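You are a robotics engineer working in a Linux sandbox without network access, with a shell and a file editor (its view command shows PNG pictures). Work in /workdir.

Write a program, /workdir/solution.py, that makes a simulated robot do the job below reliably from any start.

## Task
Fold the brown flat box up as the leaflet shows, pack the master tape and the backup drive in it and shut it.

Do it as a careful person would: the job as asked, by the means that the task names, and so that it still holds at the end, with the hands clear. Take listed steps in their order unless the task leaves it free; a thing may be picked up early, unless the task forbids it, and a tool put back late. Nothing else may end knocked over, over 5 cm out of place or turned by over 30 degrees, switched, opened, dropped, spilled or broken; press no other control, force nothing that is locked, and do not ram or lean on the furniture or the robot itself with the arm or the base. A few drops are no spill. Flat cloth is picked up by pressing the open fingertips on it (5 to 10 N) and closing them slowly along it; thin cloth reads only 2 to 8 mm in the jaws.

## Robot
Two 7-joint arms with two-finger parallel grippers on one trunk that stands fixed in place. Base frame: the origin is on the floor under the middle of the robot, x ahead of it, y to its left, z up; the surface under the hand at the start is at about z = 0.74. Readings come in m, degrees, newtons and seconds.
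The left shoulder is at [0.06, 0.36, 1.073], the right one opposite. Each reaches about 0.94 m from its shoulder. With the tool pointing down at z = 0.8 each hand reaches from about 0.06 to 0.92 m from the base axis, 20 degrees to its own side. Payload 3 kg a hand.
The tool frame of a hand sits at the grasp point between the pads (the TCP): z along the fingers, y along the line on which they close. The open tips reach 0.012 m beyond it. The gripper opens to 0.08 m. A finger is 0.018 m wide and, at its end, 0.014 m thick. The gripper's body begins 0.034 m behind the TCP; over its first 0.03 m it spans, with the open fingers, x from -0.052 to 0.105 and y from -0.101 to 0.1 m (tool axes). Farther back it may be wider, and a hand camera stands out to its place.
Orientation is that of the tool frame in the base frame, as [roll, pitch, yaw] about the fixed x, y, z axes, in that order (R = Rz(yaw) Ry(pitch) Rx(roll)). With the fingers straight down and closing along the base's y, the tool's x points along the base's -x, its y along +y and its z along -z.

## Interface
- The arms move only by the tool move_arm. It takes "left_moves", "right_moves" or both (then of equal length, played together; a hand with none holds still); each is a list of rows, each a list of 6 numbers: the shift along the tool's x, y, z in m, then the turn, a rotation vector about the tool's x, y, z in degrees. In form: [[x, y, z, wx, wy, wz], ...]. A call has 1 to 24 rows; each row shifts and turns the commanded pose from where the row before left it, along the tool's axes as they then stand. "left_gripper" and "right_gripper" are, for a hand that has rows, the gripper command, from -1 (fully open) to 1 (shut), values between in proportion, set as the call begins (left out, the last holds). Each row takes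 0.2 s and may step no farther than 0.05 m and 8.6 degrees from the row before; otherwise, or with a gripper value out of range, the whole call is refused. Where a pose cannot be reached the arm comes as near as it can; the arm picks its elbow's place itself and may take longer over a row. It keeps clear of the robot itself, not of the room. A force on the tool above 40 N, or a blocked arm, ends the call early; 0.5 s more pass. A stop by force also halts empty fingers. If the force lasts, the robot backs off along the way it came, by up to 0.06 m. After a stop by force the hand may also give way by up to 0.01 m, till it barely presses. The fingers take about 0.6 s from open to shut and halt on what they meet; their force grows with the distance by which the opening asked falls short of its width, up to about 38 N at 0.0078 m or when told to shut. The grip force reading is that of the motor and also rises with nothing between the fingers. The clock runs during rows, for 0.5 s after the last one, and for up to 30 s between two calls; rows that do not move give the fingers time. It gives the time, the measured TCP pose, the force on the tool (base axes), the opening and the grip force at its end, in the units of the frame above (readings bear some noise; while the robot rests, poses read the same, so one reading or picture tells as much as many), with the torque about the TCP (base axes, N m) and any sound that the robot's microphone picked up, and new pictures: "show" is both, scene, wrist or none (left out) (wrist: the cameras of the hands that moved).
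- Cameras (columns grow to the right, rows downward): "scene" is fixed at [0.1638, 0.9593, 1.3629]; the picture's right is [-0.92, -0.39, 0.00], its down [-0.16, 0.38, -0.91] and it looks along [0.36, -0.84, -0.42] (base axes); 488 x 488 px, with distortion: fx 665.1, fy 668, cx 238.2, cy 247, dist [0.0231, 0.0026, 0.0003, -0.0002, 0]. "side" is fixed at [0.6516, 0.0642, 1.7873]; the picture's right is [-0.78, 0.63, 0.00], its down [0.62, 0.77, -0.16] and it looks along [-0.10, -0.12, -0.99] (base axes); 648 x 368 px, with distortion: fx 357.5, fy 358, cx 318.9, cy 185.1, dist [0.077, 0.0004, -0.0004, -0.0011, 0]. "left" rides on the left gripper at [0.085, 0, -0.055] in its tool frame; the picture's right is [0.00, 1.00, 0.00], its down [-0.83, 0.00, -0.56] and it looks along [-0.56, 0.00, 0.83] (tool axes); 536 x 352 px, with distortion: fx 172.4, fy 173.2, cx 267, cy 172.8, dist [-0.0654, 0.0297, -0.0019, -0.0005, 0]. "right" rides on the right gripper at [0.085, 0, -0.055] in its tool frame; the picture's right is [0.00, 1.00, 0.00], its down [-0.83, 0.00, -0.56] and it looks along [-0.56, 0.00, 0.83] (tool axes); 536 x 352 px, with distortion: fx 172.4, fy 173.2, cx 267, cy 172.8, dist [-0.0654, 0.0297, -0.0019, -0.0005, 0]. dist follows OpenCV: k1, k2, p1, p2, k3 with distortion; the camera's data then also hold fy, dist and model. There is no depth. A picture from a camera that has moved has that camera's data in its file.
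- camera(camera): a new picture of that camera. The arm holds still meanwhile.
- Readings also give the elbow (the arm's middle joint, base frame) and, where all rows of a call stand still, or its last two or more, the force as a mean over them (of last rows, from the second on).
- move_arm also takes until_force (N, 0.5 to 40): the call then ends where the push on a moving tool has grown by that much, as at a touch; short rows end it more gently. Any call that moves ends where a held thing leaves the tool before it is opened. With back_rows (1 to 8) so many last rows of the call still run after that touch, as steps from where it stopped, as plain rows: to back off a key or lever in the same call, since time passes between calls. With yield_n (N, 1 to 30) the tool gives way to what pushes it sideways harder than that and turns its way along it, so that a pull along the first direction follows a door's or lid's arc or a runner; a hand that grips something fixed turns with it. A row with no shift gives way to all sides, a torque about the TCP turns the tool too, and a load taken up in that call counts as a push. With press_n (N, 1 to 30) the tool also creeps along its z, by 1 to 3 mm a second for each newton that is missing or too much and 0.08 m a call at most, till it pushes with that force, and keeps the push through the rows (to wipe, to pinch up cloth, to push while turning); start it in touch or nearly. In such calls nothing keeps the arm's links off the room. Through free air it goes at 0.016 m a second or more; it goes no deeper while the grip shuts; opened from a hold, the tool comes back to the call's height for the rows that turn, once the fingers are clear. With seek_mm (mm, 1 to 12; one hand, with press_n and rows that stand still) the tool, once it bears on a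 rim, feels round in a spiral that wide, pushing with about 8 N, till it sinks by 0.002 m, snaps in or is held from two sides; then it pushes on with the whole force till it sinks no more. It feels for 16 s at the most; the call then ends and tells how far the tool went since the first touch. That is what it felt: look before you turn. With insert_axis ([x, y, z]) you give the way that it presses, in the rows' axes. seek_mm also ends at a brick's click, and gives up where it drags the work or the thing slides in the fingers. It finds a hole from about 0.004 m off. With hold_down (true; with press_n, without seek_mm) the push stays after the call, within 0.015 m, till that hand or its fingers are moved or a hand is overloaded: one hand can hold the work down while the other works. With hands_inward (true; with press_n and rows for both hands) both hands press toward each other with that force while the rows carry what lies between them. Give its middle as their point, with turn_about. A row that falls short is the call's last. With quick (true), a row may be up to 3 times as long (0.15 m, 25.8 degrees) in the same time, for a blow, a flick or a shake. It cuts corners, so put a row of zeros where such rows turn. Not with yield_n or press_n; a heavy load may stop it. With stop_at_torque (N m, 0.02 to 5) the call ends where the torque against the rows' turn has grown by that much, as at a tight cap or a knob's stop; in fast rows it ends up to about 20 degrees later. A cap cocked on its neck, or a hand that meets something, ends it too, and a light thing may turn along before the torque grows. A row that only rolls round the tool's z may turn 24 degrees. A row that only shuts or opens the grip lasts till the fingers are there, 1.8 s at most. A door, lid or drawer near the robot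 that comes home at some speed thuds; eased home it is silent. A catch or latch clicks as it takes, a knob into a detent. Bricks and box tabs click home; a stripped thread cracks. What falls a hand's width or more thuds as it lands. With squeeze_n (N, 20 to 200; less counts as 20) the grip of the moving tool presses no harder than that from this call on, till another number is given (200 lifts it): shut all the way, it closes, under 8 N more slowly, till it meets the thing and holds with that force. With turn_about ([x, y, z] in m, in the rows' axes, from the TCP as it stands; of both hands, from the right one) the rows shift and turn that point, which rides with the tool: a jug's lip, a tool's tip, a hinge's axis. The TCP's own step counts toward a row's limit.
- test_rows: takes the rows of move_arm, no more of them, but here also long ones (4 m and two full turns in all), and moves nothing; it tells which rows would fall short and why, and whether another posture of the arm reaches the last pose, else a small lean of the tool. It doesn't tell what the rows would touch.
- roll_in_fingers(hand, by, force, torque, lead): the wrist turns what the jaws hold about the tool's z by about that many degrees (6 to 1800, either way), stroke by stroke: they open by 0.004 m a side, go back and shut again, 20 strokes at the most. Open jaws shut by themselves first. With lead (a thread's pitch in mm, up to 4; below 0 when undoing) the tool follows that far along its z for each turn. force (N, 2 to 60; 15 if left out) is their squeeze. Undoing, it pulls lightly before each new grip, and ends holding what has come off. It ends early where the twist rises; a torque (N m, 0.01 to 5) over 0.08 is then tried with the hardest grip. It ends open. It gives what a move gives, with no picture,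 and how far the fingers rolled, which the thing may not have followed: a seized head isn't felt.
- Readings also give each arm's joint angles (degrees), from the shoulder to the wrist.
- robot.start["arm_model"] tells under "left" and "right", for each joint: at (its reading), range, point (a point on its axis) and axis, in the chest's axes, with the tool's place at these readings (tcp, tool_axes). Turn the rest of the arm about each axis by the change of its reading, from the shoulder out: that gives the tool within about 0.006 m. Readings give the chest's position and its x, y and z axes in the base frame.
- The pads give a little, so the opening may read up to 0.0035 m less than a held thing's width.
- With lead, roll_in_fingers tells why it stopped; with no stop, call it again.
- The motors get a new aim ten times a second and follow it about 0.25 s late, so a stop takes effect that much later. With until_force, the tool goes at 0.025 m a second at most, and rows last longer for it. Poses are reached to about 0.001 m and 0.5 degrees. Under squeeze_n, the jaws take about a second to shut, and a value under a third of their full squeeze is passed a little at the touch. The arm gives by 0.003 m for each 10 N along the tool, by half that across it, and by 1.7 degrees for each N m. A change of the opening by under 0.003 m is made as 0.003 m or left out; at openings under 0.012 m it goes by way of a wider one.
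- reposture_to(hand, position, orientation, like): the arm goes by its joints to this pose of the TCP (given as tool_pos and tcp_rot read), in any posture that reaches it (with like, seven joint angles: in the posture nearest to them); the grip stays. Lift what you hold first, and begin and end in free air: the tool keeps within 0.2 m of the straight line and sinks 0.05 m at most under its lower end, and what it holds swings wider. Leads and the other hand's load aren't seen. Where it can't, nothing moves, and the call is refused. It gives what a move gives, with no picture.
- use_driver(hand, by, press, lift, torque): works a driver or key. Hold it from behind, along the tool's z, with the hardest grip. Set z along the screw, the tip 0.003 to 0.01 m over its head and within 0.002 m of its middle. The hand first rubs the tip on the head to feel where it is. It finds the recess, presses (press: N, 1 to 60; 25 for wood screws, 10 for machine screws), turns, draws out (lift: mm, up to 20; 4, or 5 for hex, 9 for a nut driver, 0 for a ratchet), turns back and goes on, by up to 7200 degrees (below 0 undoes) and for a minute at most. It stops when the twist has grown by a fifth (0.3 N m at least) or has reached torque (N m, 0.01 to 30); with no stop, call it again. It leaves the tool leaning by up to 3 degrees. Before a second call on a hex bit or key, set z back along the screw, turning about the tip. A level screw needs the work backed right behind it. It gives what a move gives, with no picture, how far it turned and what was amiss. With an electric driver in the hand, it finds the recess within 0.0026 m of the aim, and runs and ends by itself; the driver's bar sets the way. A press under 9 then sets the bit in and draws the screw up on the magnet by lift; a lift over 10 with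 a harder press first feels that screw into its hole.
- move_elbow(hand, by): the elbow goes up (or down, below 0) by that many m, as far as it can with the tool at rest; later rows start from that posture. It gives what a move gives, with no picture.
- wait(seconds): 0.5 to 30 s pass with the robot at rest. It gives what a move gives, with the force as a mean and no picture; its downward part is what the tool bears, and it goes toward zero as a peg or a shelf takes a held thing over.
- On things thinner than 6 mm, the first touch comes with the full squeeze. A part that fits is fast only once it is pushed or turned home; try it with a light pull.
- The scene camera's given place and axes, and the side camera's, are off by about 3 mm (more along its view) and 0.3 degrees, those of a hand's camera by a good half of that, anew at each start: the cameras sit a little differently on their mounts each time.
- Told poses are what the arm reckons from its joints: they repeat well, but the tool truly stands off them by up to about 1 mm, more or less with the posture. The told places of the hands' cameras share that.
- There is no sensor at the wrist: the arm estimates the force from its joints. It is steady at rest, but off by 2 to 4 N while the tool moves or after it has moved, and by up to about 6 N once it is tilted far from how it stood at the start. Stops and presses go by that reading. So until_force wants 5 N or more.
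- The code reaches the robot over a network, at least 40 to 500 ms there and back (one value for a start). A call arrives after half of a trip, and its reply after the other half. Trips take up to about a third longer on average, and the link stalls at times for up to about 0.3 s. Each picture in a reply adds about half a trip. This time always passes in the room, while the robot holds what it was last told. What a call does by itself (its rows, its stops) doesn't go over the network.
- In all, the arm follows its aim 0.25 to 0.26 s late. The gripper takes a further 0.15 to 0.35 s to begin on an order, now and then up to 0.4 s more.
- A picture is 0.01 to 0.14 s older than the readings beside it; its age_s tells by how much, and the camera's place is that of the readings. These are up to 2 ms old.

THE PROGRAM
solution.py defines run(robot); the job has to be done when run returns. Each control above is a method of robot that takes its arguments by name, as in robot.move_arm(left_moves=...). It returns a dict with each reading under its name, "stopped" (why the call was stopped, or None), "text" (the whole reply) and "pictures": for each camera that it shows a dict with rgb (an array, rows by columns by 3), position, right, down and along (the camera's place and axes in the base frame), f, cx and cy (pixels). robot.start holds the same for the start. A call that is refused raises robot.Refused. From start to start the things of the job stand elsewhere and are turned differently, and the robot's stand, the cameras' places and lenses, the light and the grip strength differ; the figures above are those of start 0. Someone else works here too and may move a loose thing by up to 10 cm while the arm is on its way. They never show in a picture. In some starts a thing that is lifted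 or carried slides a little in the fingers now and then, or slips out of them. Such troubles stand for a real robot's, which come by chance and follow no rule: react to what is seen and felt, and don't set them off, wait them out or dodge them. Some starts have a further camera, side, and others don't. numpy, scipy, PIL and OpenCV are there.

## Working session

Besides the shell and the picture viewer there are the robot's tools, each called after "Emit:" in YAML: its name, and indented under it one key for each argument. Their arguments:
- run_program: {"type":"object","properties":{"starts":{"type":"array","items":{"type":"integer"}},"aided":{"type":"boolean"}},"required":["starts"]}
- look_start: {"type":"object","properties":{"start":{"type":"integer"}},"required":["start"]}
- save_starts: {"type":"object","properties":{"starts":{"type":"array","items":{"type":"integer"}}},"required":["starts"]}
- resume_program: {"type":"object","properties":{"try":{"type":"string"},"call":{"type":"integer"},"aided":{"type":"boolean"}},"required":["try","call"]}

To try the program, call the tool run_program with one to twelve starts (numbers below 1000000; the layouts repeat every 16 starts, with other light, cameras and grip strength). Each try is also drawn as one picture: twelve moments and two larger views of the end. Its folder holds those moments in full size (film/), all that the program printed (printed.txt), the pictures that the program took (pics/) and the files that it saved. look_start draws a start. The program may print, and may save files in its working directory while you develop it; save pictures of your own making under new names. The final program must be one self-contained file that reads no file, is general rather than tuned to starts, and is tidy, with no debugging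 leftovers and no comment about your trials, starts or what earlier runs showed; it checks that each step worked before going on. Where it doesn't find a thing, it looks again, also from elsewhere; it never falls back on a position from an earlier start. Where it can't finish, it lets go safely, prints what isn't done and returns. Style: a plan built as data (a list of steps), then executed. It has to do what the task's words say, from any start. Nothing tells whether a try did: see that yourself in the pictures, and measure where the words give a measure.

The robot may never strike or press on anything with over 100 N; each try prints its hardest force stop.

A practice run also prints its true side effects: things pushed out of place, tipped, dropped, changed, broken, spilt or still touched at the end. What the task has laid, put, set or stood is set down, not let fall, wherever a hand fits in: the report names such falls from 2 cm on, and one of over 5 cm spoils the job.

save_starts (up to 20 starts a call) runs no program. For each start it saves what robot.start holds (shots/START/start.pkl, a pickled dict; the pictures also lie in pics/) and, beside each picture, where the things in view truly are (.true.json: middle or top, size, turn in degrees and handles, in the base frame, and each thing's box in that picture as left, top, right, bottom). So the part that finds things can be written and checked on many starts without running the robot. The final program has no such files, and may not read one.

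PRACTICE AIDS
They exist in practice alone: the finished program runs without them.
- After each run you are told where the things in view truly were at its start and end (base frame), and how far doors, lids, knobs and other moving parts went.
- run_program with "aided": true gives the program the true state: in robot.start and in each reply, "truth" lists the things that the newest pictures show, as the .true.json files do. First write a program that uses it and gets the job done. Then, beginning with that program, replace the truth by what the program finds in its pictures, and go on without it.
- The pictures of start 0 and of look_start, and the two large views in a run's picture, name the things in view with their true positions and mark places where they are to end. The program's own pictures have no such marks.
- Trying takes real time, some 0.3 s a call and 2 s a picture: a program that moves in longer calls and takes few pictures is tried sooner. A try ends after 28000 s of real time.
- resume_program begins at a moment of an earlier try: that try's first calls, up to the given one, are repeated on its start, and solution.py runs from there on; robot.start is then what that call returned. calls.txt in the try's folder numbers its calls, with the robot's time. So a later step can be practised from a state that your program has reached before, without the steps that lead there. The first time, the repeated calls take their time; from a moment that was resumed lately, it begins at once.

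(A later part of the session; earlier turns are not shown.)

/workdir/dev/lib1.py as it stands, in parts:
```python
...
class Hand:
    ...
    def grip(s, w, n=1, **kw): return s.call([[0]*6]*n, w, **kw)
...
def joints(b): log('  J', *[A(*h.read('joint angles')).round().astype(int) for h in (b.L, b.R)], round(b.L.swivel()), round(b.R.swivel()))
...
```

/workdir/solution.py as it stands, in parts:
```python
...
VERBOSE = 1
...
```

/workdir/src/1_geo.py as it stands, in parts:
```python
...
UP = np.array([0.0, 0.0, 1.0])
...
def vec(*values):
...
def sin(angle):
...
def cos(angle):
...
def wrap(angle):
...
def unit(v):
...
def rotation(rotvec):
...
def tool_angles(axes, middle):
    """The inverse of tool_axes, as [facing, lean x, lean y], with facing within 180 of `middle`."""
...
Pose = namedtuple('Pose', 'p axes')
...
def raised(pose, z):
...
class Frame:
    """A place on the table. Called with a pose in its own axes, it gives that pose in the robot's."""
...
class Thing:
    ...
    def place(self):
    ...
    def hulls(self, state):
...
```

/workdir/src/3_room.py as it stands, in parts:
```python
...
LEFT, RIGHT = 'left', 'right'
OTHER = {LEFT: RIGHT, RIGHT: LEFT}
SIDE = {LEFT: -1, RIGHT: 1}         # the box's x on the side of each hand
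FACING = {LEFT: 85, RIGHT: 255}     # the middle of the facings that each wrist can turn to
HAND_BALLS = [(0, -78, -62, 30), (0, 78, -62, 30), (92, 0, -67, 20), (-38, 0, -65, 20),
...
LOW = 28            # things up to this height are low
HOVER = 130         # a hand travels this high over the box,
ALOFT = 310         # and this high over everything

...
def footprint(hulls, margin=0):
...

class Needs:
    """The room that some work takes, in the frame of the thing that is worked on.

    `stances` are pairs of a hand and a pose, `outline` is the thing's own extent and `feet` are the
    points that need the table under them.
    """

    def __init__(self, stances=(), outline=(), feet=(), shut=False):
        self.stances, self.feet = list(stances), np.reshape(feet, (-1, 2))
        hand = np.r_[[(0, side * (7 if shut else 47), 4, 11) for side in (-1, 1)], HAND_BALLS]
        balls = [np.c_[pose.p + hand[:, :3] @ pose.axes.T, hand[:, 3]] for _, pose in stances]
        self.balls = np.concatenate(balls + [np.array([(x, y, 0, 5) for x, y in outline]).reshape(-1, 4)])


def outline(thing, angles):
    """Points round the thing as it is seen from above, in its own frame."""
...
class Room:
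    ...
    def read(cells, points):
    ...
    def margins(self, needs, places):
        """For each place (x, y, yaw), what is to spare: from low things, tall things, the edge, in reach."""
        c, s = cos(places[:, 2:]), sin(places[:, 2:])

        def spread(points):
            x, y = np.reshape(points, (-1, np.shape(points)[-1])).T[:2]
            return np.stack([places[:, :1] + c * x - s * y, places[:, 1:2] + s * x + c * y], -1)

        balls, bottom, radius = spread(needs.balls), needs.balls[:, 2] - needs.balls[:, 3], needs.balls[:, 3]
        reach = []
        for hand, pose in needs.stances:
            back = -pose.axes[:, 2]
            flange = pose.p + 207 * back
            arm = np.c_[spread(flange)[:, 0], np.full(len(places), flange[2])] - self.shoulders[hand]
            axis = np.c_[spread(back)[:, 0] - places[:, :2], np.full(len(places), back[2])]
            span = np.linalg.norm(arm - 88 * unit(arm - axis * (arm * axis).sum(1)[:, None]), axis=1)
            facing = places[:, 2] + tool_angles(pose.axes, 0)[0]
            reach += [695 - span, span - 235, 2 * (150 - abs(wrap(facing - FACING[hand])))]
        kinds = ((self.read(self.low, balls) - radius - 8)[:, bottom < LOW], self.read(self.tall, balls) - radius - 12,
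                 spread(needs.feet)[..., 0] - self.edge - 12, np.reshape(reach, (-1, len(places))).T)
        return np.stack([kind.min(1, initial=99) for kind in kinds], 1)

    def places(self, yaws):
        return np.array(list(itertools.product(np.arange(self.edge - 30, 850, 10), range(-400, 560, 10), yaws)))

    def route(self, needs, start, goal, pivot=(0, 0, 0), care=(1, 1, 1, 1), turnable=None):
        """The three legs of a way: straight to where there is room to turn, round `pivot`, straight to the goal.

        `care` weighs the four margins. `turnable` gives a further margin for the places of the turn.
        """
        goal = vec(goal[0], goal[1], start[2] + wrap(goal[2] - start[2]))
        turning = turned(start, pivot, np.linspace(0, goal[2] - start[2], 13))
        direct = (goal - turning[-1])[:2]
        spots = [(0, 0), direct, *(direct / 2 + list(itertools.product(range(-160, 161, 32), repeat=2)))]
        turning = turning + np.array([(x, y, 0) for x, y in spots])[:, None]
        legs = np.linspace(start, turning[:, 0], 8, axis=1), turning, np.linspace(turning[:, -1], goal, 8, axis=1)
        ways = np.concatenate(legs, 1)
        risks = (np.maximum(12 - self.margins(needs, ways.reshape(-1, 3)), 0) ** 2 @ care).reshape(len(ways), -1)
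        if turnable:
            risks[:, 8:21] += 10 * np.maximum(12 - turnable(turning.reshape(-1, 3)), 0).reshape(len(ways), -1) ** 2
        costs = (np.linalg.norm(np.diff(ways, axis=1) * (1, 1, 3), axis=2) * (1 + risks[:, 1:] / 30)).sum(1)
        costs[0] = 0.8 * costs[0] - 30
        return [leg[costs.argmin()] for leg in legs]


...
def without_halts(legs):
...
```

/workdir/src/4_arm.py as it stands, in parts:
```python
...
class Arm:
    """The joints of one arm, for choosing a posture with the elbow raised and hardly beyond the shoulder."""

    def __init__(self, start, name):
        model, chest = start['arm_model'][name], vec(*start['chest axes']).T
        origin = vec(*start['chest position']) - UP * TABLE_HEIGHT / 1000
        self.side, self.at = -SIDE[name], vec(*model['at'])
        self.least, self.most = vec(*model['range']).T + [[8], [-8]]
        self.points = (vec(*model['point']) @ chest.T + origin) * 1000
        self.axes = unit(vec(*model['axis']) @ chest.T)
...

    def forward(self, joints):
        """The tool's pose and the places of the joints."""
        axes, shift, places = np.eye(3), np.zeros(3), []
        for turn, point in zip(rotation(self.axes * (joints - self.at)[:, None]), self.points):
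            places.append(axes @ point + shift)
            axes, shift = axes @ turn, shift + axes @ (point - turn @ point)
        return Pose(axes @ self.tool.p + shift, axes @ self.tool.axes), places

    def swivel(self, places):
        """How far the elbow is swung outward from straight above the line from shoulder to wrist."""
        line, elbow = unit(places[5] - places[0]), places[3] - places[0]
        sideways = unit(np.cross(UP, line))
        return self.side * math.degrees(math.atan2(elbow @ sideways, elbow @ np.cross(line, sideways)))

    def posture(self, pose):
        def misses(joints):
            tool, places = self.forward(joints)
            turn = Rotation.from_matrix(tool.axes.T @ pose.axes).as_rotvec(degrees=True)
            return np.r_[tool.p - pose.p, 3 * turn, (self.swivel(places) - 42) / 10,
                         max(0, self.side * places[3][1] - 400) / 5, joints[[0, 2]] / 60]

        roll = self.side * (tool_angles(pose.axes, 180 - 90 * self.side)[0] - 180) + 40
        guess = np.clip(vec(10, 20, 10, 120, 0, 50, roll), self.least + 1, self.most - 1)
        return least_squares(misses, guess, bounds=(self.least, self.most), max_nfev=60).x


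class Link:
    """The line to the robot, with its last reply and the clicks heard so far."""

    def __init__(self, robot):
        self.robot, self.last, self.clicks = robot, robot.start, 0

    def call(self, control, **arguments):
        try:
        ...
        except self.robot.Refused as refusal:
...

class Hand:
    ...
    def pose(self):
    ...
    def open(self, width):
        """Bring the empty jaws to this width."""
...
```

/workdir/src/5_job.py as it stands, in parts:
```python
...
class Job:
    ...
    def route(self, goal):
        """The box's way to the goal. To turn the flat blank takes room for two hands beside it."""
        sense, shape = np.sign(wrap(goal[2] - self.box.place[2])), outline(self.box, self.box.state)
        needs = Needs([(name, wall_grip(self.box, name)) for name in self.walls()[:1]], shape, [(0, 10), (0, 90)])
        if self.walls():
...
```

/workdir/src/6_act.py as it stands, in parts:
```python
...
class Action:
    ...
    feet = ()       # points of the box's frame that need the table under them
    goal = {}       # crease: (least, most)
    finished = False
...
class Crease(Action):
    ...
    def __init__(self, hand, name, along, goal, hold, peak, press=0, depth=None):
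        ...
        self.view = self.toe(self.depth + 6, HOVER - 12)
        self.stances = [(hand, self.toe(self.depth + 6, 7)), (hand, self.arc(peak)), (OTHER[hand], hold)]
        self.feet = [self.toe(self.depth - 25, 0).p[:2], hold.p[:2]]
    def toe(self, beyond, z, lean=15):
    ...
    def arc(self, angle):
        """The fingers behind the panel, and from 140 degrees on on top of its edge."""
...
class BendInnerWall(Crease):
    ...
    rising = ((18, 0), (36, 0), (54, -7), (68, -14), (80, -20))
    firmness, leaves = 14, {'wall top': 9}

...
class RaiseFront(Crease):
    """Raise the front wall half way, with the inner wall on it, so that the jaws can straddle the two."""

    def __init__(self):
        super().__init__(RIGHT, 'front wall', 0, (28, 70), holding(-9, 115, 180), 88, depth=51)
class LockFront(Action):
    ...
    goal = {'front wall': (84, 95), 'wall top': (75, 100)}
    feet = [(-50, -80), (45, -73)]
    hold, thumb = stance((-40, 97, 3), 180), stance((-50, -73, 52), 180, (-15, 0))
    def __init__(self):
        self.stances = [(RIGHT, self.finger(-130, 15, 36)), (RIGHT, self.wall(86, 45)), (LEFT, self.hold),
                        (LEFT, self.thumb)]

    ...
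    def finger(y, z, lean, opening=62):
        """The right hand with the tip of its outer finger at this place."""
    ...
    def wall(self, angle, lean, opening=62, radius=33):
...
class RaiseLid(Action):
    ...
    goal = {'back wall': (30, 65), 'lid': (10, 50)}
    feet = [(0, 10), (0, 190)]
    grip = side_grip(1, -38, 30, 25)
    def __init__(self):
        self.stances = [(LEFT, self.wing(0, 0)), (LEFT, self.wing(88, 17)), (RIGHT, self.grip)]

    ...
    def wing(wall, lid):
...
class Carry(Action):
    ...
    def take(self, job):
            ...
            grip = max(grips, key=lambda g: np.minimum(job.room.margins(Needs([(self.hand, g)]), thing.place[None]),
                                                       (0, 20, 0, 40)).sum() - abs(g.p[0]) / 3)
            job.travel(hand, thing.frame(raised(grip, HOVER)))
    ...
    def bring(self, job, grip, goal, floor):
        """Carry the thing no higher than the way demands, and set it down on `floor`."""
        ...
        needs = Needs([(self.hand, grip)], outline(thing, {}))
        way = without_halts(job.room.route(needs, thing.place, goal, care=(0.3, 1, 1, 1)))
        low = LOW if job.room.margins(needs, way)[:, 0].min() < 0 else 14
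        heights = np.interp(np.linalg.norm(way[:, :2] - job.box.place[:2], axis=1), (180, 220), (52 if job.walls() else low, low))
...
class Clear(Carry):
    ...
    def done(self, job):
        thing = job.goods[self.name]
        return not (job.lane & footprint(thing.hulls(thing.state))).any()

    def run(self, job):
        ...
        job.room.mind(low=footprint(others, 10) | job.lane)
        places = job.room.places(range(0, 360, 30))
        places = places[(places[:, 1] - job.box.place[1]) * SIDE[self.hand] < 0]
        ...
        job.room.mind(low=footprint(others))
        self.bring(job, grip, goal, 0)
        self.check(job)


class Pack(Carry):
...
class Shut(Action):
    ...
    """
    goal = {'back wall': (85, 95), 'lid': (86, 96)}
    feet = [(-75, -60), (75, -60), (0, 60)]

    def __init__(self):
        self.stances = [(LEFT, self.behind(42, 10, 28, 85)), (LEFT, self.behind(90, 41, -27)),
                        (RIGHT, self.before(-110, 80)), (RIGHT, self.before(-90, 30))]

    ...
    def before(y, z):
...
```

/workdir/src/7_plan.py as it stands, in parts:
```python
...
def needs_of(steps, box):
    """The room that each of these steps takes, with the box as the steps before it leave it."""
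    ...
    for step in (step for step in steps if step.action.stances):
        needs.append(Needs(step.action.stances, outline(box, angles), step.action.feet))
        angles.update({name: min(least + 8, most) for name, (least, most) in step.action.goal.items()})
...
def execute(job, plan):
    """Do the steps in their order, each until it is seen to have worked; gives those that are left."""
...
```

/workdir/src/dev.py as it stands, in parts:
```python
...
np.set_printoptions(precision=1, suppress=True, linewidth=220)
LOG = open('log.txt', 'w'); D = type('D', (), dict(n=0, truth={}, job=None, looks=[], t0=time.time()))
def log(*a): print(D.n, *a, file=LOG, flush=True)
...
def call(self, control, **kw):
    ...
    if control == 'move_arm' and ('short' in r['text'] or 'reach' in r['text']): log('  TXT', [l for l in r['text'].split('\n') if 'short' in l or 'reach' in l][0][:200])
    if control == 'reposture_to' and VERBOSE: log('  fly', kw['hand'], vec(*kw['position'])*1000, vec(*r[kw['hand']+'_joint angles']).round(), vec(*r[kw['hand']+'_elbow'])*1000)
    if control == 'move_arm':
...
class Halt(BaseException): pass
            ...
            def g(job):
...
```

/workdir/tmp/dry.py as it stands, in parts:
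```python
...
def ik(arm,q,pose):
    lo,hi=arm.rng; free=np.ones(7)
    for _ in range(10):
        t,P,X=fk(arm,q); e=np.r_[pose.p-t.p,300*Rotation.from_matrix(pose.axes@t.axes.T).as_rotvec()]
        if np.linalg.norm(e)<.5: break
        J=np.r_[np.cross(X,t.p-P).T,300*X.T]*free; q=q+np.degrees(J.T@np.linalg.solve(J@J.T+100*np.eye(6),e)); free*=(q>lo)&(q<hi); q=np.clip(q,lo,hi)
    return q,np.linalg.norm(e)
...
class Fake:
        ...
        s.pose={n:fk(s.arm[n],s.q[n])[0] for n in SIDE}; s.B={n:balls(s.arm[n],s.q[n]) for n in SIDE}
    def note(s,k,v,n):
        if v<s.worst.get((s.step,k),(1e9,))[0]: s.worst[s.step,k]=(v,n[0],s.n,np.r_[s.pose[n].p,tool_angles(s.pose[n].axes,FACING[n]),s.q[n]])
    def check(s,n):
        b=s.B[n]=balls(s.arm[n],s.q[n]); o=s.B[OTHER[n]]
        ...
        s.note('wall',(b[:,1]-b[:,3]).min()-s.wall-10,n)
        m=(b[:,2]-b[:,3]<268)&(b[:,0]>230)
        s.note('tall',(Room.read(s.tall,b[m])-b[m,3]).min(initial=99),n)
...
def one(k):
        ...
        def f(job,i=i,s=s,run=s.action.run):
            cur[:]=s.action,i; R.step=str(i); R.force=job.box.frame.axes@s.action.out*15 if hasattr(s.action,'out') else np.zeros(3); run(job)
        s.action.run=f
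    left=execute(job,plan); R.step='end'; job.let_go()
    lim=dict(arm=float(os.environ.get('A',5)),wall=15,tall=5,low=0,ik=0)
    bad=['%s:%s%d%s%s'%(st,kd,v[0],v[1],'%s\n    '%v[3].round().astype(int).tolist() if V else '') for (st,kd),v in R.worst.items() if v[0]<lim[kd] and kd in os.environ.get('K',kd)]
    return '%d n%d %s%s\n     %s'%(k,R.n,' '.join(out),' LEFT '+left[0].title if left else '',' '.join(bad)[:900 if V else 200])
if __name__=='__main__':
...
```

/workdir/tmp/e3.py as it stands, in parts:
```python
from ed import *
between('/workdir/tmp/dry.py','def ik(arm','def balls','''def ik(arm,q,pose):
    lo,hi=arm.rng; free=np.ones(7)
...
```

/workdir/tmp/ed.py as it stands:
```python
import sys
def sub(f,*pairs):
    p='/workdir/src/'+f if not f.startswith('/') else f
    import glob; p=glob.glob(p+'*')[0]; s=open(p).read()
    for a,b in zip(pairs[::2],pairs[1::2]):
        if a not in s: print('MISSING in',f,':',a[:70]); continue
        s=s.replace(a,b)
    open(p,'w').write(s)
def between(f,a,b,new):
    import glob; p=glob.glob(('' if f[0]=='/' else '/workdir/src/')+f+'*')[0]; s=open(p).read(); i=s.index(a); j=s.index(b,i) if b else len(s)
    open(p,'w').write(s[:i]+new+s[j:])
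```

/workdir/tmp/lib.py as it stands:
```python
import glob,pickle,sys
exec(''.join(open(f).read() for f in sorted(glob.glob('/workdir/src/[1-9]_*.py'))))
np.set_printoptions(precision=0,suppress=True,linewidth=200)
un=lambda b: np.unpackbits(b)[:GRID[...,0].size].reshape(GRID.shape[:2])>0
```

```bash
cd /workdir/tmp; cat > e4.py <<'EOF'
from ed import *
between('3_','            back = -pose.axes[:, 2]\n','        kinds = ((self.read','''            back = -pose.axes[:, 2]
            flange = pose.p + 207 * back
            arm = np.c_[spread(flange)[:, 0], np.full(len(places), flange[2])] - self.shoulders[hand]
            reach += reach_margins(hand, arm, np.c_[spread(back)[:, 0] - places[:, :2], np.full(len(places), back[2])])
            reach += [2 * (150 - abs(wrap(places[:, 2] + tool_angles(pose.axes, 0)[0] - FACING[hand])))]
''')
sub('3_','class Needs:','''def reach_margins(hand, flange, back):
    """How far an arm is from being stretched, from being folded up and from having its wrist straight.

    `flange` is counted from the shoulder; `back` is the direction from the fingers to the flange.
    """
    wrist = flange - 88 * unit(flange - back * (flange * back).sum(1)[:, None])
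    span, line = np.linalg.norm(wrist, axis=1), unit(wrist)
    outward = -SIDE[hand] * unit(np.cross(UP, line))
    elbow = unit(UP - line * line[:, 2:]) * cos(35) + outward * sin(35)
    slope = 12 + np.degrees(np.arccos(np.clip((393 ** 2 + span ** 2 - 327 ** 2) / (786 * span), -1, 1)))[:, None]
    bent = (back * (line * sin(slope) + elbow * cos(slope))).sum(1)
    aside = (back * np.cross(line, elbow)).sum(1)
    return [695 - span, span - 260, 200 * (np.hypot(np.maximum(bent, 0), aside) - sin(15))]


class Needs:''')
sub('6_',"self.stances = [(hand, self.toe(self.depth + 6, 7)), (hand, self.arc(peak)), (OTHER[hand], hold)]",
"self.stances = [(hand, self.view), (hand, self.toe(self.depth + 6, 7)), (hand, self.arc(peak)), (OTHER[hand], hold)]",
"""        self.stances = [(RIGHT, self.finger(-130, 15, 36)), (RIGHT, self.wall(86, 45)), (LEFT, self.hold),
                        (LEFT, self.thumb)]""","""        self.stances = [(RIGHT, self.finger(-130, z, 36)) for z in (15, HOVER - 30)]
        self.stances += [(RIGHT, self.wall(87, 45)), (LEFT, self.hold), (LEFT, self.thumb)]""",
"(LEFT, self.wing(88, 17)), (RIGHT, self.grip)]","(LEFT, self.wing(88, 17)), (RIGHT, self.grip),\n                        (RIGHT, raised(self.grip, HOVER))]",
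"(RIGHT, self.before(-110, 80)), (RIGHT, self.before(-90, 30))]","(RIGHT, raised(self.before(-110, 80), HOVER)), (RIGHT, self.before(-90, 30))]")
sub('/workdir/tmp/dry.py',"m=(b[:,2]-b[:,3]<268)&(b[:,0]>230)","m=(b[:,2]-b[:,3]<np.where(b[:,1]>0,130,268))&(b[:,0]-b[:,3]>230)","' '.join(bad)[:900 if V else 200]","' '.join(bad)[:700 if V else 170]")
EOF
python3 e4.py; cd ..; time python3 tmp/dry.py 2>&1 | tail -30 | cut -c1-180
```

```text
0 n393 4>580,2,-83 16>436,-8,-75 20>520,28,-65
     
1 n431 4>485,-3,-124 14>520,-8,-85 16>448,-20,-60 22>496,52,-55
     2:tall-17l 3~:tall-51l slide:ik-5r slide~:low-34l 10:ik-33l 13:arm-3r 19:ik-5r 22:ik-2r
2 n408 9>532,-32,-90 16>508,-8,-60
     10:tall3r 19:arm0l 22:ik-37r
3 n457 6>483,-95,-102 8>520,-44,-84 16>400,-68,-74 17>448,-20,-89 22>496,16,-59
     2:tall3l 3:low-1l 3~:tall-62l 3~:low-70l slide:ik-48r 7~:tall-13r 12:ik-96r 12~:tall-27r 15:ik-30r 15:arm-48l 19:ik-4r 22:ik-18r 22~:tall4r
4 n436 8>520,4,-75 16>448,-20,-60 22>496,52,-55
     2:tall-6l 3:ik-28l 7:arm-41l slide:ik-5r 8:tall-15r 9~:tall-4r 10~:tall-4r 11~:tall-4r 14~:tall-4r 15:ik-29r 15~:tall-4r 19:ik-5r 22:ik-11r
5 n397 4>562,39,-92 16>496,16,-60
     19:arm4l 22:ik-18r
6 n376 13>544,-20,-90 16>508,4,-60
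     slide:ik-44l 18:tall1r 19:arm-2l 22:ik-19r
7 n407 10>544,-8,-89 16>508,4,-59
     3:ik-97l 3:tall-66l 4:ik-116l 10:tall-18r 19:arm-2l 21:ik-639l 21:tall-22l 22:ik-19r
8 n422 4>425,-17,-88 9>544,-32,-85 16>460,-80,-65 22>508,4,-60
     3:low-6l 8:arm-18r 19:ik-14r 22:ik-20r
9 n62 4>555,-74,153 !the blank cannot be reached from two sides !the blank cannot be reached from two sides !the blank cannot be reached from two sides !the blank cannot be reached
     3:ik-8l 3~:tall-68l 3~:low-62l
10 n445 4>491,108,-105 11>520,4,-75 16>448,-8,-60 22>496,64,-55
     2:tall-5l slide~:tall-14r 7~:tall-35r 8:arm-44r 10:tall-6r 10~:tall2r 11:tall-34r 14~:tall-6r 15:ik-29r 15~:tall-14r 16~:tall-31r 17:tall-5r 18:tall-54r 19~:tall-21r 22:i
11 n421 4>544,40,-88 16>508,4,-60
     3~:tall-46l 3~:low-34l slide:ik-44l 7~:tall-34r 10:tall-23r 11:tall1r 18:tall-15r 22:ik-19r
12 n415 9>520,-32,-80 16>388,-20,-85 19>496,16,-60
     3:low-2l 19:arm4l 21:low-2l 22:ik-18r
13 n413 8>556,-44,-90 16>352,-44,-90 19>520,-32,-65
     22:ik-46r
real	2m34.580s
user	4m29.923s
sys	0m27.083s
```

```bash
cd /workdir/tmp; cat > e5.py <<'EOF'
from ed import *
sub('/workdir/tmp/dry.py',"cur[:]=s.action,i;","cur[:]=s.action,i; m=job.room.margins(needs_of([s],job.box)[0],job.box.place[None])[0] if s.action.stances else [0]; out.extend(['(%d:%s%d)'%(i,'LTER'[np.argmin(m)],min(m))] if min(m)<-1 else []);","700 if V","int(os.environ.get('W',700)) if V")
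EOF
python3 e5.py; cd ..; python3 tmp/dry.py -v 10 7 4 3 2>&1 | cut -c1-220
```

```text
10 n445 4>491,108,-105 11>520,4,-75 16>448,-8,-60 22>496,64,-55
     2:tall-5l[369, 437, 44, 150, 0, 0, 27, 13, -27, 164, 52, 7, -82]
     slide~:tall-14r[380, -420, 322, 270, 0, 0, -12, 2, 36, 127, -27, 69, -65]
     7~:tall-35r[380, -420, 322, 270, 0, 0, -16, 2, 41, 134, -27, 60, -44]
     8:arm-44r[454, 67, 31, 254, 0, 0, 86, 44, -38, 116, 46, 36, -57]
     10:tall-6r[571, -14, 36, 344, 10, -3, -15, 61, 54, 102, -50, 55, -105]
     10~:tall2r[606, 14, 310, 344, 0, 0, -7, 4, 31, 120, -27, 71, -100]
     11:tall-34r[587, -68, 28, 375, 21, 6, -12, 63, 50, 91, -41, 72, -145]
     14~:tall-6r[380, -420, 322, 270, 0, 0, -12, 3, 36, 127, -27, 69, -64]
     15:ik-29r[466, -57, 64, 285, -43, -12, 104, 52, -61, 151, -15, -33, -21]
     15~:tall-14r[380, -420, 322, 2
7 n407 10>544,-8,-89 16>508,4,-59
     3:ik-97l[831, 336, 91, -60, 0, 0, -38, 80, 68, 63, -71, 76, -209]
     3:tall-66l[831, 336, 91, -60, 0, 0, -38, 80, 68, 63, -71, 76, -209]
     4:ik-116l[831, 336, 238, -60, 0, 0, -41, 74, 77, 60, -67, 90, -209]
     10:tall-18r[644, -120, 36, 360, 10, 0, -21, 61, 51, 96, -48, 60, -132]
     19:arm-2l[503, 94, 107, 30, -44, -25, 11, 22, 31, 135, -92, 57, -34]
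     21:ik-639l[524, 254, 44, 255, 0, 0, -42, 99, 164, 174, -89, 179, 119]
     21:tall-22l[835, 329, 130, -60, 0, 0, -38, 79, 72, 61, -71, 81, -209]
     22:ik-19r[400, -58, 166, 210, -33, -19, -9, 2, 43, 146, -117, 5, 119]
    
4 n436 8>520,4,-75 16>448,-20,-60 22>496,52,-55
     2:tall-6l[370, 337, 44, 150, 0, 0, 2, 9, 1, 170, -5, 2, -22]
     3:ik-28l[634, 172, 44, -92, 0, 0, -49, 92, 82, 108, -96, 83, -209]
     7:arm-41l[370, -83, 31, 93, 0, 0, 82, 34, -24, 126, 32, 26, -54]
     slide:ik-5r[453, -117, 35, 210, -26, -15, 35, 30, -3, 154, 0, -33, 3]
     8:tall-15r[534, -145, 127, 285, 4, -14, 129, -44, -111, 132, -43, 38, -57]
     9~:tall-4r[380, -420, 322, 270, 0, 0, -9, -6, 26, 133, -24, 68, -70]
     10~:tall-4r[380, -420, 322, 270, 0, 0, -8, -7, 25, 133, -24, 68, -70]
     11~:tall-4r[380, -420, 322, 270, 0, 0, -8, -7, 25, 133, -24, 68, -70]
     14~:tall-4r[380, -420, 322, 270, 0, 0, -9, -6, 26, 133, -24, 68, -70]
     15:ik-29r[466, -57, 64, 285, -43, -12,
3 n457 6>483,-95,-102 8>520,-44,-84 16>400,-68,-74 17>448,-20,-89 22>496,16,-59 (22:L-9)
     2:tall3l[372, 354, 44, 210, 0, 0, 54, 14, -37, 164, 62, 10, -14]
     3:low-1l[360, 270, 24, 240, 0, 0, 8, 15, -2, 165, -41, -1, 107]
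     3~:tall-62l[579, 2, 310, 71, 0, 0, 35, 41, -24, 124, -11, 70, -39]
     3~:low-70l[579, 2, 310, 71, 0, 0, 35, 41, -24, 124, -11, 70, -39]
     slide:ik-48r[380, -163, 35, 195, -29, -8, -114, -18, 161, 169, 25, -33, 11]
     7~:tall-13r[380, -420, 322, 270, 0, 0, -28, -20, 30, 151, -13, 59, -74]
     12:ik-96r[481, -134, 310, 185, -22, -2, 116, 31, -109, 142, -102, -33, 119]
     12~:tall-27r[380, -420, 322, 270, 0, 0, 43, -18, -47, 152, -42, 32, -20]
     15:ik-30r[399, -100, 142, 275, 0, 0, 56, 22, -23, 122, -164, -33, 107]
     15:arm-48l[511, 3, 110, 9
```

```bash
cd /workdir/tmp; cat > e6.py <<'EOF'
from ed import *
between('3_','def reach_margins','class Needs:','''def wrist_of(hand, flange, back, mark):
    """Where the wrist is, and how far the arm is from stretching, folding up, straightening its wrist and winding up.

    Places are counted from the shoulder. `back` points from the fingers to the flange, and `mark` is
    the side of the hand that is towards the elbow when the last joint stands in its middle.
    """
    def dot(a, b):
        return (a * b).sum(1, keepdims=True)

    wrist = flange - 88 * unit(flange - back * dot(flange, back))
    span, line = np.sqrt(dot(wrist, wrist)), unit(wrist)
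    bow = unit(UP - line * line[:, 2:]) * cos(35) - SIDE[hand] * unit(np.cross(UP, line)) * sin(35)
    slope = 12 + np.degrees(np.arccos(np.clip((393 ** 2 + span ** 2 - 327 ** 2) / (786 * span), -1, 1)))
    forearm = bow * sin(slope) - line * cos(slope)
    bend = np.hypot(np.maximum(dot(back, line * sin(slope) + bow * cos(slope)), 0), dot(back, np.cross(line, bow)))
    roll = np.degrees(np.arccos(np.clip(dot(mark, unit(forearm - back * dot(forearm, back))), -1, 1)))
    return wrist, np.c_[695 - span, span - 260, 200 * (bend - sin(15)), 2 * (162 - roll)].min(1)


''')
between('3_','        balls, bottom, radius = spread','    def places(self','''        def facing(direction):
            return np.c_[spread(direction)[:, 0] - places[:, :2], np.full(len(places), direction[2])]

        balls, bottom, radius = spread(needs.balls), needs.balls[:, 2] - needs.balls[:, 3], needs.balls[:, 3]
        tall, reach = [self.read(self.tall, balls) - radius - 12], [np.full(len(places), 99)]
        for hand, pose in needs.stances:
            back, mark = -pose.axes[:, 2], pose.axes @ unit(vec(1, SIDE[hand], 0))
            flange = facing(pose.p + 207 * back) + places * (1, 1, 0) - self.shoulders[hand]
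            wrist, spare = wrist_of(hand, flange, facing(back), facing(mark))
            tall.append(self.read(self.tall, wrist + self.shoulders[hand]) - 50)
            reach.append(spare)
        kinds = ((self.read(self.low, balls) - radius - 8)[:, bottom < LOW], np.column_stack(tall),
                 spread(needs.feet)[..., 0] - self.edge - 12, np.column_stack(reach))
        return np.stack([kind.min(1, initial=99) for kind in kinds], 1)

''')
sub('3_',"FACING = {LEFT: 85, RIGHT: 255} ","FACING = {LEFT: 70, RIGHT: 290} ","ALOFT = 310","ALOFT = 330",
"        goal = vec(goal[0], goal[1], start[2] + wrap(goal[2] - start[2]))\n","")
between('4_','    def swivel(self','class Link:','''    def posture(self, pose):
        """The joints for this pose. The nearer the hand is to the middle, the more the elbow swings outward."""
        swing = np.interp(self.side * pose.p[1], (0, 300), (55, 15))

        def misses(joints):
            tool = self.forward(joints)
            turn = Rotation.from_matrix(tool.axes.T @ pose.axes).as_rotvec(degrees=True)
            return np.r_[tool.p - pose.p, 3 * turn, (joints[2] - swing) / 10]

        roll = self.side * (tool_angles(pose.axes, 180 - 110 * self.side)[0] - 180) + 70
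        guess = np.clip(vec(-10, 35, swing, 115, -40, 55, roll), self.least + 1, self.most - 1)
        return least_squares(misses, guess, bounds=(self.least, self.most), max_nfev=60).x


''')
between('4_','    def forward(self','    def posture(self','''    def forward(self, joints):
        axes, shift = np.eye(3), np.zeros(3)
        for turn, point in zip(rotation(self.axes * (joints - self.at)[:, None]), self.points):
            axes, shift = axes @ turn, shift + axes @ (point - turn @ point)
        return Pose(axes @ self.tool.p + shift, axes @ self.tool.axes)

''')
sub('4_',"for choosing a posture with the elbow raised and hardly beyond the shoulder.","for choosing a posture that keeps it off the other arm and off the room's wall.")
sub('5_',"""        sense, shape = np.sign(wrap(goal[2] - self.box.place[2])), outline(self.box, self.box.state)
""","""        turn, shape = wrap(goal[2] - self.box.place[2]), outline(self.box, self.box.state)
        goal, sense = vec(*goal[:2], self.box.place[2] + turn), np.sign(turn)
""")
sub('6_',"""        way = without_halts(job.room.route(needs, thing.place, goal, care=(0.3, 1, 1, 1)))
""","""        before, after = (tool_angles(Frame(*place)(grip).axes, FACING[self.hand])[0] for place in (thing.place, goal))
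        goal = vec(*goal[:2], thing.place[2] + after - before)
        way = without_halts(job.room.route(needs, thing.place, goal, care=(0.3, 1, 1, 1)))
""","(0, 20, 0, 40)).sum() - abs(g.p[0]) / 3)","(0, 20, 0, 60)).sum() - abs(g.p[0]) / 3)")
sub('dev.py',"    if control == 'reposture_to' and VERBOSE","""    if control != 'camera':
        for n in SIDE:
            if n+'_moves' in kw or kw.get('hand') == n: pickle.dump((D.n, n, control, kw.get(n+'_moves', kw.get('like')), r[n+'_joint angles'], r[n+'_tool_pos'], r[n+'_tcp_rot'], r[n+'_force']), JOINTS); JOINTS.flush()
    if control == 'reposture_to' and VERBOSE""","LOG = open('log.txt', 'w');","LOG = open('log.txt', 'w'); JOINTS = open('joints.pkl', 'wb');")
EOF
python3 e6.py; cd ..; time python3 tmp/dry.py 2>&1 | tail -30 | cut -c1-180
```

```text
0 n432 4>580,-33,-83 10>604,28,-100 12>652,-8,-75 16>436,-8,-75 19>628,-8,-70 22>592,136,-55 (22:R-21)
     slide:ik-5l 19:ik-66r 22:ik-1086l
1 n482 4>426,8,-124 4>453,21,-124 4>445,-24,-80 10>484,-20,-120 13>532,64,-60 (13:R-1) 16>388,-8,-85 19>556,16,-55 22>472,124,-125 (22:T-15)
     2:tall-17l 3:ik-7l slide:ik-21l 9:ik-3r 20:tall-18l 21:tall0l 22:ik-22l 22:arm-62l 22~:arm-65r
2 n71  LEFT move the backup drive out of the way
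     3:ik-3l
3 n490 6>477,-73,-102 8>472,-68,-79 10>484,-104,-114 13>544,-44,-54 (13:R-3) 15>520,-44,-84 16>364,-44,-84 19>556,-8,-54 22>508,-56,-54 (22:R-29)
     3:low-1l
4 n473 8>436,-20,-70 11>448,-20,-110 13>532,64,-60 (13:R-1) 16>388,-8,-85 19>556,16,-55 22>472,136,-125 (22:T-15)
     2:tall-6l 3:ik-5l slide:ik-26l slide:low-1l 15:ik-57r 15:arm-14l 18:tall3r 20:tall-24l 22:ik-16l 22:arm-49r 22~:arm-65r
5 n477 4>568,33,-92 10>568,28,-105 12>568,28,-60 15>484,28,-65 19>580,-8,-60 22>484,136,-125 (22:R-14)
     3:ik-285l 3~:tall2l 3~:low-10l slide:ik-381l slide:low-1l 22:ik-25l 22:arm-67l 22~:arm-67l
6 n431 9>604,40,-100 12>616,16,-70 16>484,4,-65 19>628,-8,-70 22>484,136,-125 (22:R-14)
     3:ik-1038l 4:ik-908l slide:ik-594l slide~:arm-80l 10:tall-23r 18:tall-11r 19:ik-66r 21:ik-956l 22:ik-25l 22:arm-67l 22~:arm-68r
7 n452 9>604,28,-99 12>616,16,-69 16>436,-8,-74 19>628,-8,-69 22>484,136,-125 (22:R-14)
     3:ik-1378l 4:ik-823l slide:ik-117l 10:tall-15r 19:ik-66r 21:ik-855l 21:low-42l 22:ik-25l 22:arm-67l 22~:arm-67r
8 n90  LEFT move the backup drive out of the way
     3:ik-358l 3:tall2l 3:low-6l
9 n71 6>543,-74,153 !the blank cannot be reached from two sides !the blank cannot be reached from two sides !the blank cannot be reached from two sides !the blank cannot be reached
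     
10 n477 4>491,110,-105 9>448,28,-70 11>448,28,-110 13>532,112,-60 16>400,28,-75 19>556,28,-55 22>484,136,-125 (22:R-14)
     2:tall-5l 3:ik-184l 3:low-14l slide:ik-170l slide:tall-30r 10:tall-2r 18:tall-35r 20:tall-8l 21:low-4l 22:ik-25l 22:arm-85r 22~:arm-92r
11 n71  LEFT move the backup drive out of the way
     3:ik-2l
12 n457 5>460,-44,-67 10>472,-44,-120 13>544,-20,-55 15>520,-20,-80 16>388,-20,-85 19>556,16,-55 22>484,136,-125 (22:R-14)
     3:tall3l slide:ik-15l slide:low-15l 20:tall-14l 21:tall3l 22:ik-1112l 22:arm-103l 22:low-6r 22~:arm-67l
13 n438 8>568,-116,-100 12>592,-92,-55 15>568,-80,-90 16>376,-56,-85 19>544,-80,-60 (22:R-28)
     22:ik-105l
real	2m19.896s
user	3m58.019s
sys	0m24.236s
```

```bash
cd /workdir/tmp; cat > e7.py <<'EOF'
from ed import *
between('3_','def wrist_of','class Needs:','')
between('3_','        def facing(direction):','        kinds = ((self.read','''        def turn(direction):
            return np.c_[spread(direction)[:, 0] - places[:, :2], np.full(len(places), direction[2])]

        balls, bottom, radius = spread(needs.balls), needs.balls[:, 2] - needs.balls[:, 3], needs.balls[:, 3]
        tall = [self.read(self.tall, balls) - radius - 12]
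        reach = [needs.skew * 4 + 10 - 4 * abs(wrap(places[:, 2] + 88))]
        for hand, pose in needs.stances:
            back, shoulder = turn(-pose.axes[:, 2]), self.shoulders[hand]
            flange = turn(pose.p) + places * (1, 1, 0) + 207 * back - shoulder
            wrist = flange - 88 * unit(flange - back * (flange * back).sum(1)[:, None])
            span, facing = np.linalg.norm(wrist, axis=1), places[:, 2] + tool_angles(pose.axes, 0)[0]
            middle = FACING[hand] - SIDE[hand] * 0.15 * (flange[:, 0] - 520)
            tall.append(self.read(self.tall, wrist + shoulder) - 40)
            reach += [700 - span, span - 240, 2 * (168 - abs(wrap(facing - middle)))]
''')
sub('3_',"feet=(), shut=False):","feet=(), skew=360, shut=False):","        self.stances, self.feet = list(stances), np.reshape(feet, (-1, 2))","        self.stances, self.feet, self.skew = list(stances), np.reshape(feet, (-1, 2)), skew",
"    points that need the table under them.\n","    points that need the table under them. `skew` is how far the box may be turned from facing the robot.\n")
sub('7_',"step.action.feet))","step.action.feet, step.action.skew))")
sub('6_',"    goal = {}       # crease","    skew = 360      # how far the box may be turned from facing the robot\n    goal = {}       # crease",
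"    firmness, leaves = 14, {'wall top': 9}","    firmness, leaves, skew = 14, {'wall top': 9}, 20",
'''so that the jaws can straddle the two."""\n''','''so that the jaws can straddle the two."""\n    skew = 20\n''',
"    feet = [(-50, -80), (45, -73)]","    feet, skew = [(-50, -80), (45, -73)], 15",
"    feet = [(0, 10), (0, 190)]","    feet, skew = [(0, 10), (0, 190)], 24",
"""    goal = {'back wall': (85, 95), 'lid': (86, 96)}
    feet = [(-75, -60), (75, -60), (0, 60)]""","""    goal = {'back wall': (85, 95), 'lid': (86, 96)}
    feet, skew = [(-75, -50), (75, -50), (0, 60)], 20""",
"        return not (job.lane & footprint(thing.hulls(thing.state))).any()","        return self.finished or not (job.lane & footprint(thing.hulls(thing.state))).any()",
"""        self.bring(job, grip, goal, 0)
        self.check(job)
""","""        self.bring(job, grip, goal, 0)
        self.check(job)
        self.finished = np.linalg.norm(thing.place[:2] - goal[:2]) < 15
""")
sub('/workdir/tmp/dry.py',"    left=execute(job,plan)","    if os.environ.get('X'): exec(os.environ['X'],{**g,**locals()})\n    left=execute(job,plan[:int(os.environ.get('N',99))])")
EOF
python3 e7.py; cd ..; X="
tb=Job.turn_blank
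def f(s,t):
    sense=np.sign(t[-1,2]-t[0,2])
    for sp,p in s.couples(t,sense): sys.stdout.write(str((sp,p[LEFT][0],p[RIGHT][0],[s.room.margins(Needs([(n, Pose(UP * 13, HOME[n].axes))], shut=True), q[:1] * (1, 1, 0)) for n,q in p.items()])).replace('array','')+'\n')
    Job.turn_blank=tb; return tb(s,t)
Job.turn_blank=f" N=5 python3 tmp/dry.py 9 | cut -c1-250; time python3 tmp/dry.py 2>&1 | tail -30 | cut -c1-150
```

```text
9 n41 
     3:ik-2l
0 n396 4>580,2,-83 16>436,-20,-75 20>532,112,-70
     3:ik-186l slide:ik-524l 19:ik-65r 22:ik-763l
1 n431 4>457,25,-124 9>520,-8,-75 16>388,-8,-85 19>496,-20,-65 (22:T-11)
     21:ik-27l 22:ik-87r
2 n418 9>532,-32,-90 16>436,-20,-75 22>520,76,-70
     slide:ik-2r 16~:tall-4r 19:ik-65r
3 n448 6>515,-93,-102 11>532,-92,-89 16>376,-56,-84 19>496,-32,-64 (22:T-11)
     22:ik-354r
4 n431 8>520,4,-75 16>400,-20,-80 19>496,-20,-65 (22:T-11)
     3:ik-2l slide:ik-9r 19~:tall-24r 22:ik-184r 22~:tall-35r
5 n408 4>562,39,-92 16>424,4,-80 22>520,76,-70
     11~:tall3r
6 n394 13>544,-20,-90 16>484,-8,-65 22>532,124,-70
     18:tall-23r 22:ik-567l
7 n417 10>544,-8,-89 16>484,-8,-64 22>532,112,-69
     10:tall-5r 18:tall4r 22:ik-759l
8 n424 4>425,-17,-88 9>544,-32,-85 16>436,-68,-65 20>520,-20,-65 (22:R-2)
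     3:low-6l slide:ik-21r 19:ik-36r 22:ik-978l 22:low-24l
9 n444 6>523,-74,153 6>440,-134,-84 9>520,-56,-85 16>364,-44,-90 19>496,-32,-65 (22:T-11)
     3:ik-2l 22:ik-132r
10 n440 4>491,110,-105 11>520,4,-75 16>412,4,-70 19>496,-20,-65 (22:T-11)
     slide:ik-3r 11:tall-14r 18:tall-35r 19~:tall0r 22:ik-184r 22~:tall-24r
11 n430 4>544,40,-88 16>436,4,-75 22>520,76,-70
     10:tall-15r 18:tall-35r
12 n415 9>520,-32,-80 16>388,-20,-85 19>496,-20,-65 (22:T-11)
     3:ik-7l 22:ik-87r
13 n414 9>556,-44,-90 16>364,-44,-90 19>520,-32,-65 (22:R-2)
     22:ik-92r
real	2m18.746s
user	4m0.584s
sys	0m29.883s
```

```bash
cd /workdir/tmp; cat > e8.py <<'EOF'
from ed import *
sub('/workdir/tmp/dry.py',"q=q+np.degrees(J.T@np.linalg.solve(J@J.T+100*np.eye(6),e));","d=np.degrees(J.T@np.linalg.solve(J@J.T+400*np.eye(6),e)); q=q+d/max(1,abs(d).max()/6);","for _ in range(10):","for _ in range(16):",
"""    def note(s,k,v,n):
""","""    def note(s,k,v,n):
        if k=='ik' and s.worst.get((s.step,k),(9,))[0]<-4: return
""")
EOF
python3 e8.py; cd ..; W=420 python3 tmp/dry.py -v 0 7 12 10 2>&1 | cut -c1-150
```

```text
0 n396 4>580,2,-83 16>436,-20,-75 20>532,112,-70
     3:ik-11l[450, 343, 44, -90, 0, 0, -84, 60, 71, 149, -90, 55, -209]
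     slide:ik-41l[454, 510, 170, -90, 0, 0, 2, 18, -28, 125, -164, -33, -127]
     19:ik-9r[416, -115, 210, 195, -29, -8, -58, -40, 77, 149, -95, -33, 119]
     22:ik-4l[727, 183, 330, 20, 26, 10, -9, -11, 19, 131, 4, 60, -63]
    
7 n417 10>544,-8,-89 16>484,-8,-64 22>532,112,-69
     10:tall-5r[640, -125, 36, 360, 10, 0, -11, 51, 36, 99, -32, 52, -141]
     18:tall4r[717, -47, 127, 295, 6, -14, -8, 56, 43, 80, -23, 57, -82]
     22:ik-3l[727, 183, 330, 20, 26, 10, -9, -11, 19, 131, 4, 60, -63]
    
12 n415 9>520,-32,-80 16>388,-20,-85 19>496,-20,-65 (22:T-11)
     22:ik-6r[392, -68, 107, 205, -34, -16, 97, 26, -49, 163, 0, -33, 32]
    
10 n440 4>491,110,-105 11>520,4,-75 16>412,4,-70 19>496,-20,-65 (22:T-11)
     slide:ik-5r[493, -117, 210, 205, -27, -13, -50, 0, 71, 152, -46, -3, 43]
     10:ik-2l[470, 206, 130, 164, -21, 6, 38, 5, -12, 161, 21, -8, -10]
     11:tall-14r[587, -68, 28, 375, 21, 6, -2, 54, 35, 92, -26, 66, -152]
     18:tall-35r[641, -55, 127, 290, 5, -14, -10, 41, 39, 104, -14, 43, -79]
     19~:tall0r[380, -420, 342, 270, 0, 0, -64, -13, 69, 152, -13, 49, -45]
     22:ik-6r[392, -68, 107, 205, -34, -16, 97, 
```

```bash
cd /workdir/tmp; cat > e9.py <<'EOF'
from ed import *
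sub('6_',"places = job.room.places(range(0, 360, 30))","facings = np.arange(0, 181, 30) * -SIDE[self.hand]\n        places = job.room.places(facings - tool_angles(grip.axes, 90)[0])")
EOF
python3 e9.py; cd ../src; ./mk.py
```

```text
1719 lines
```

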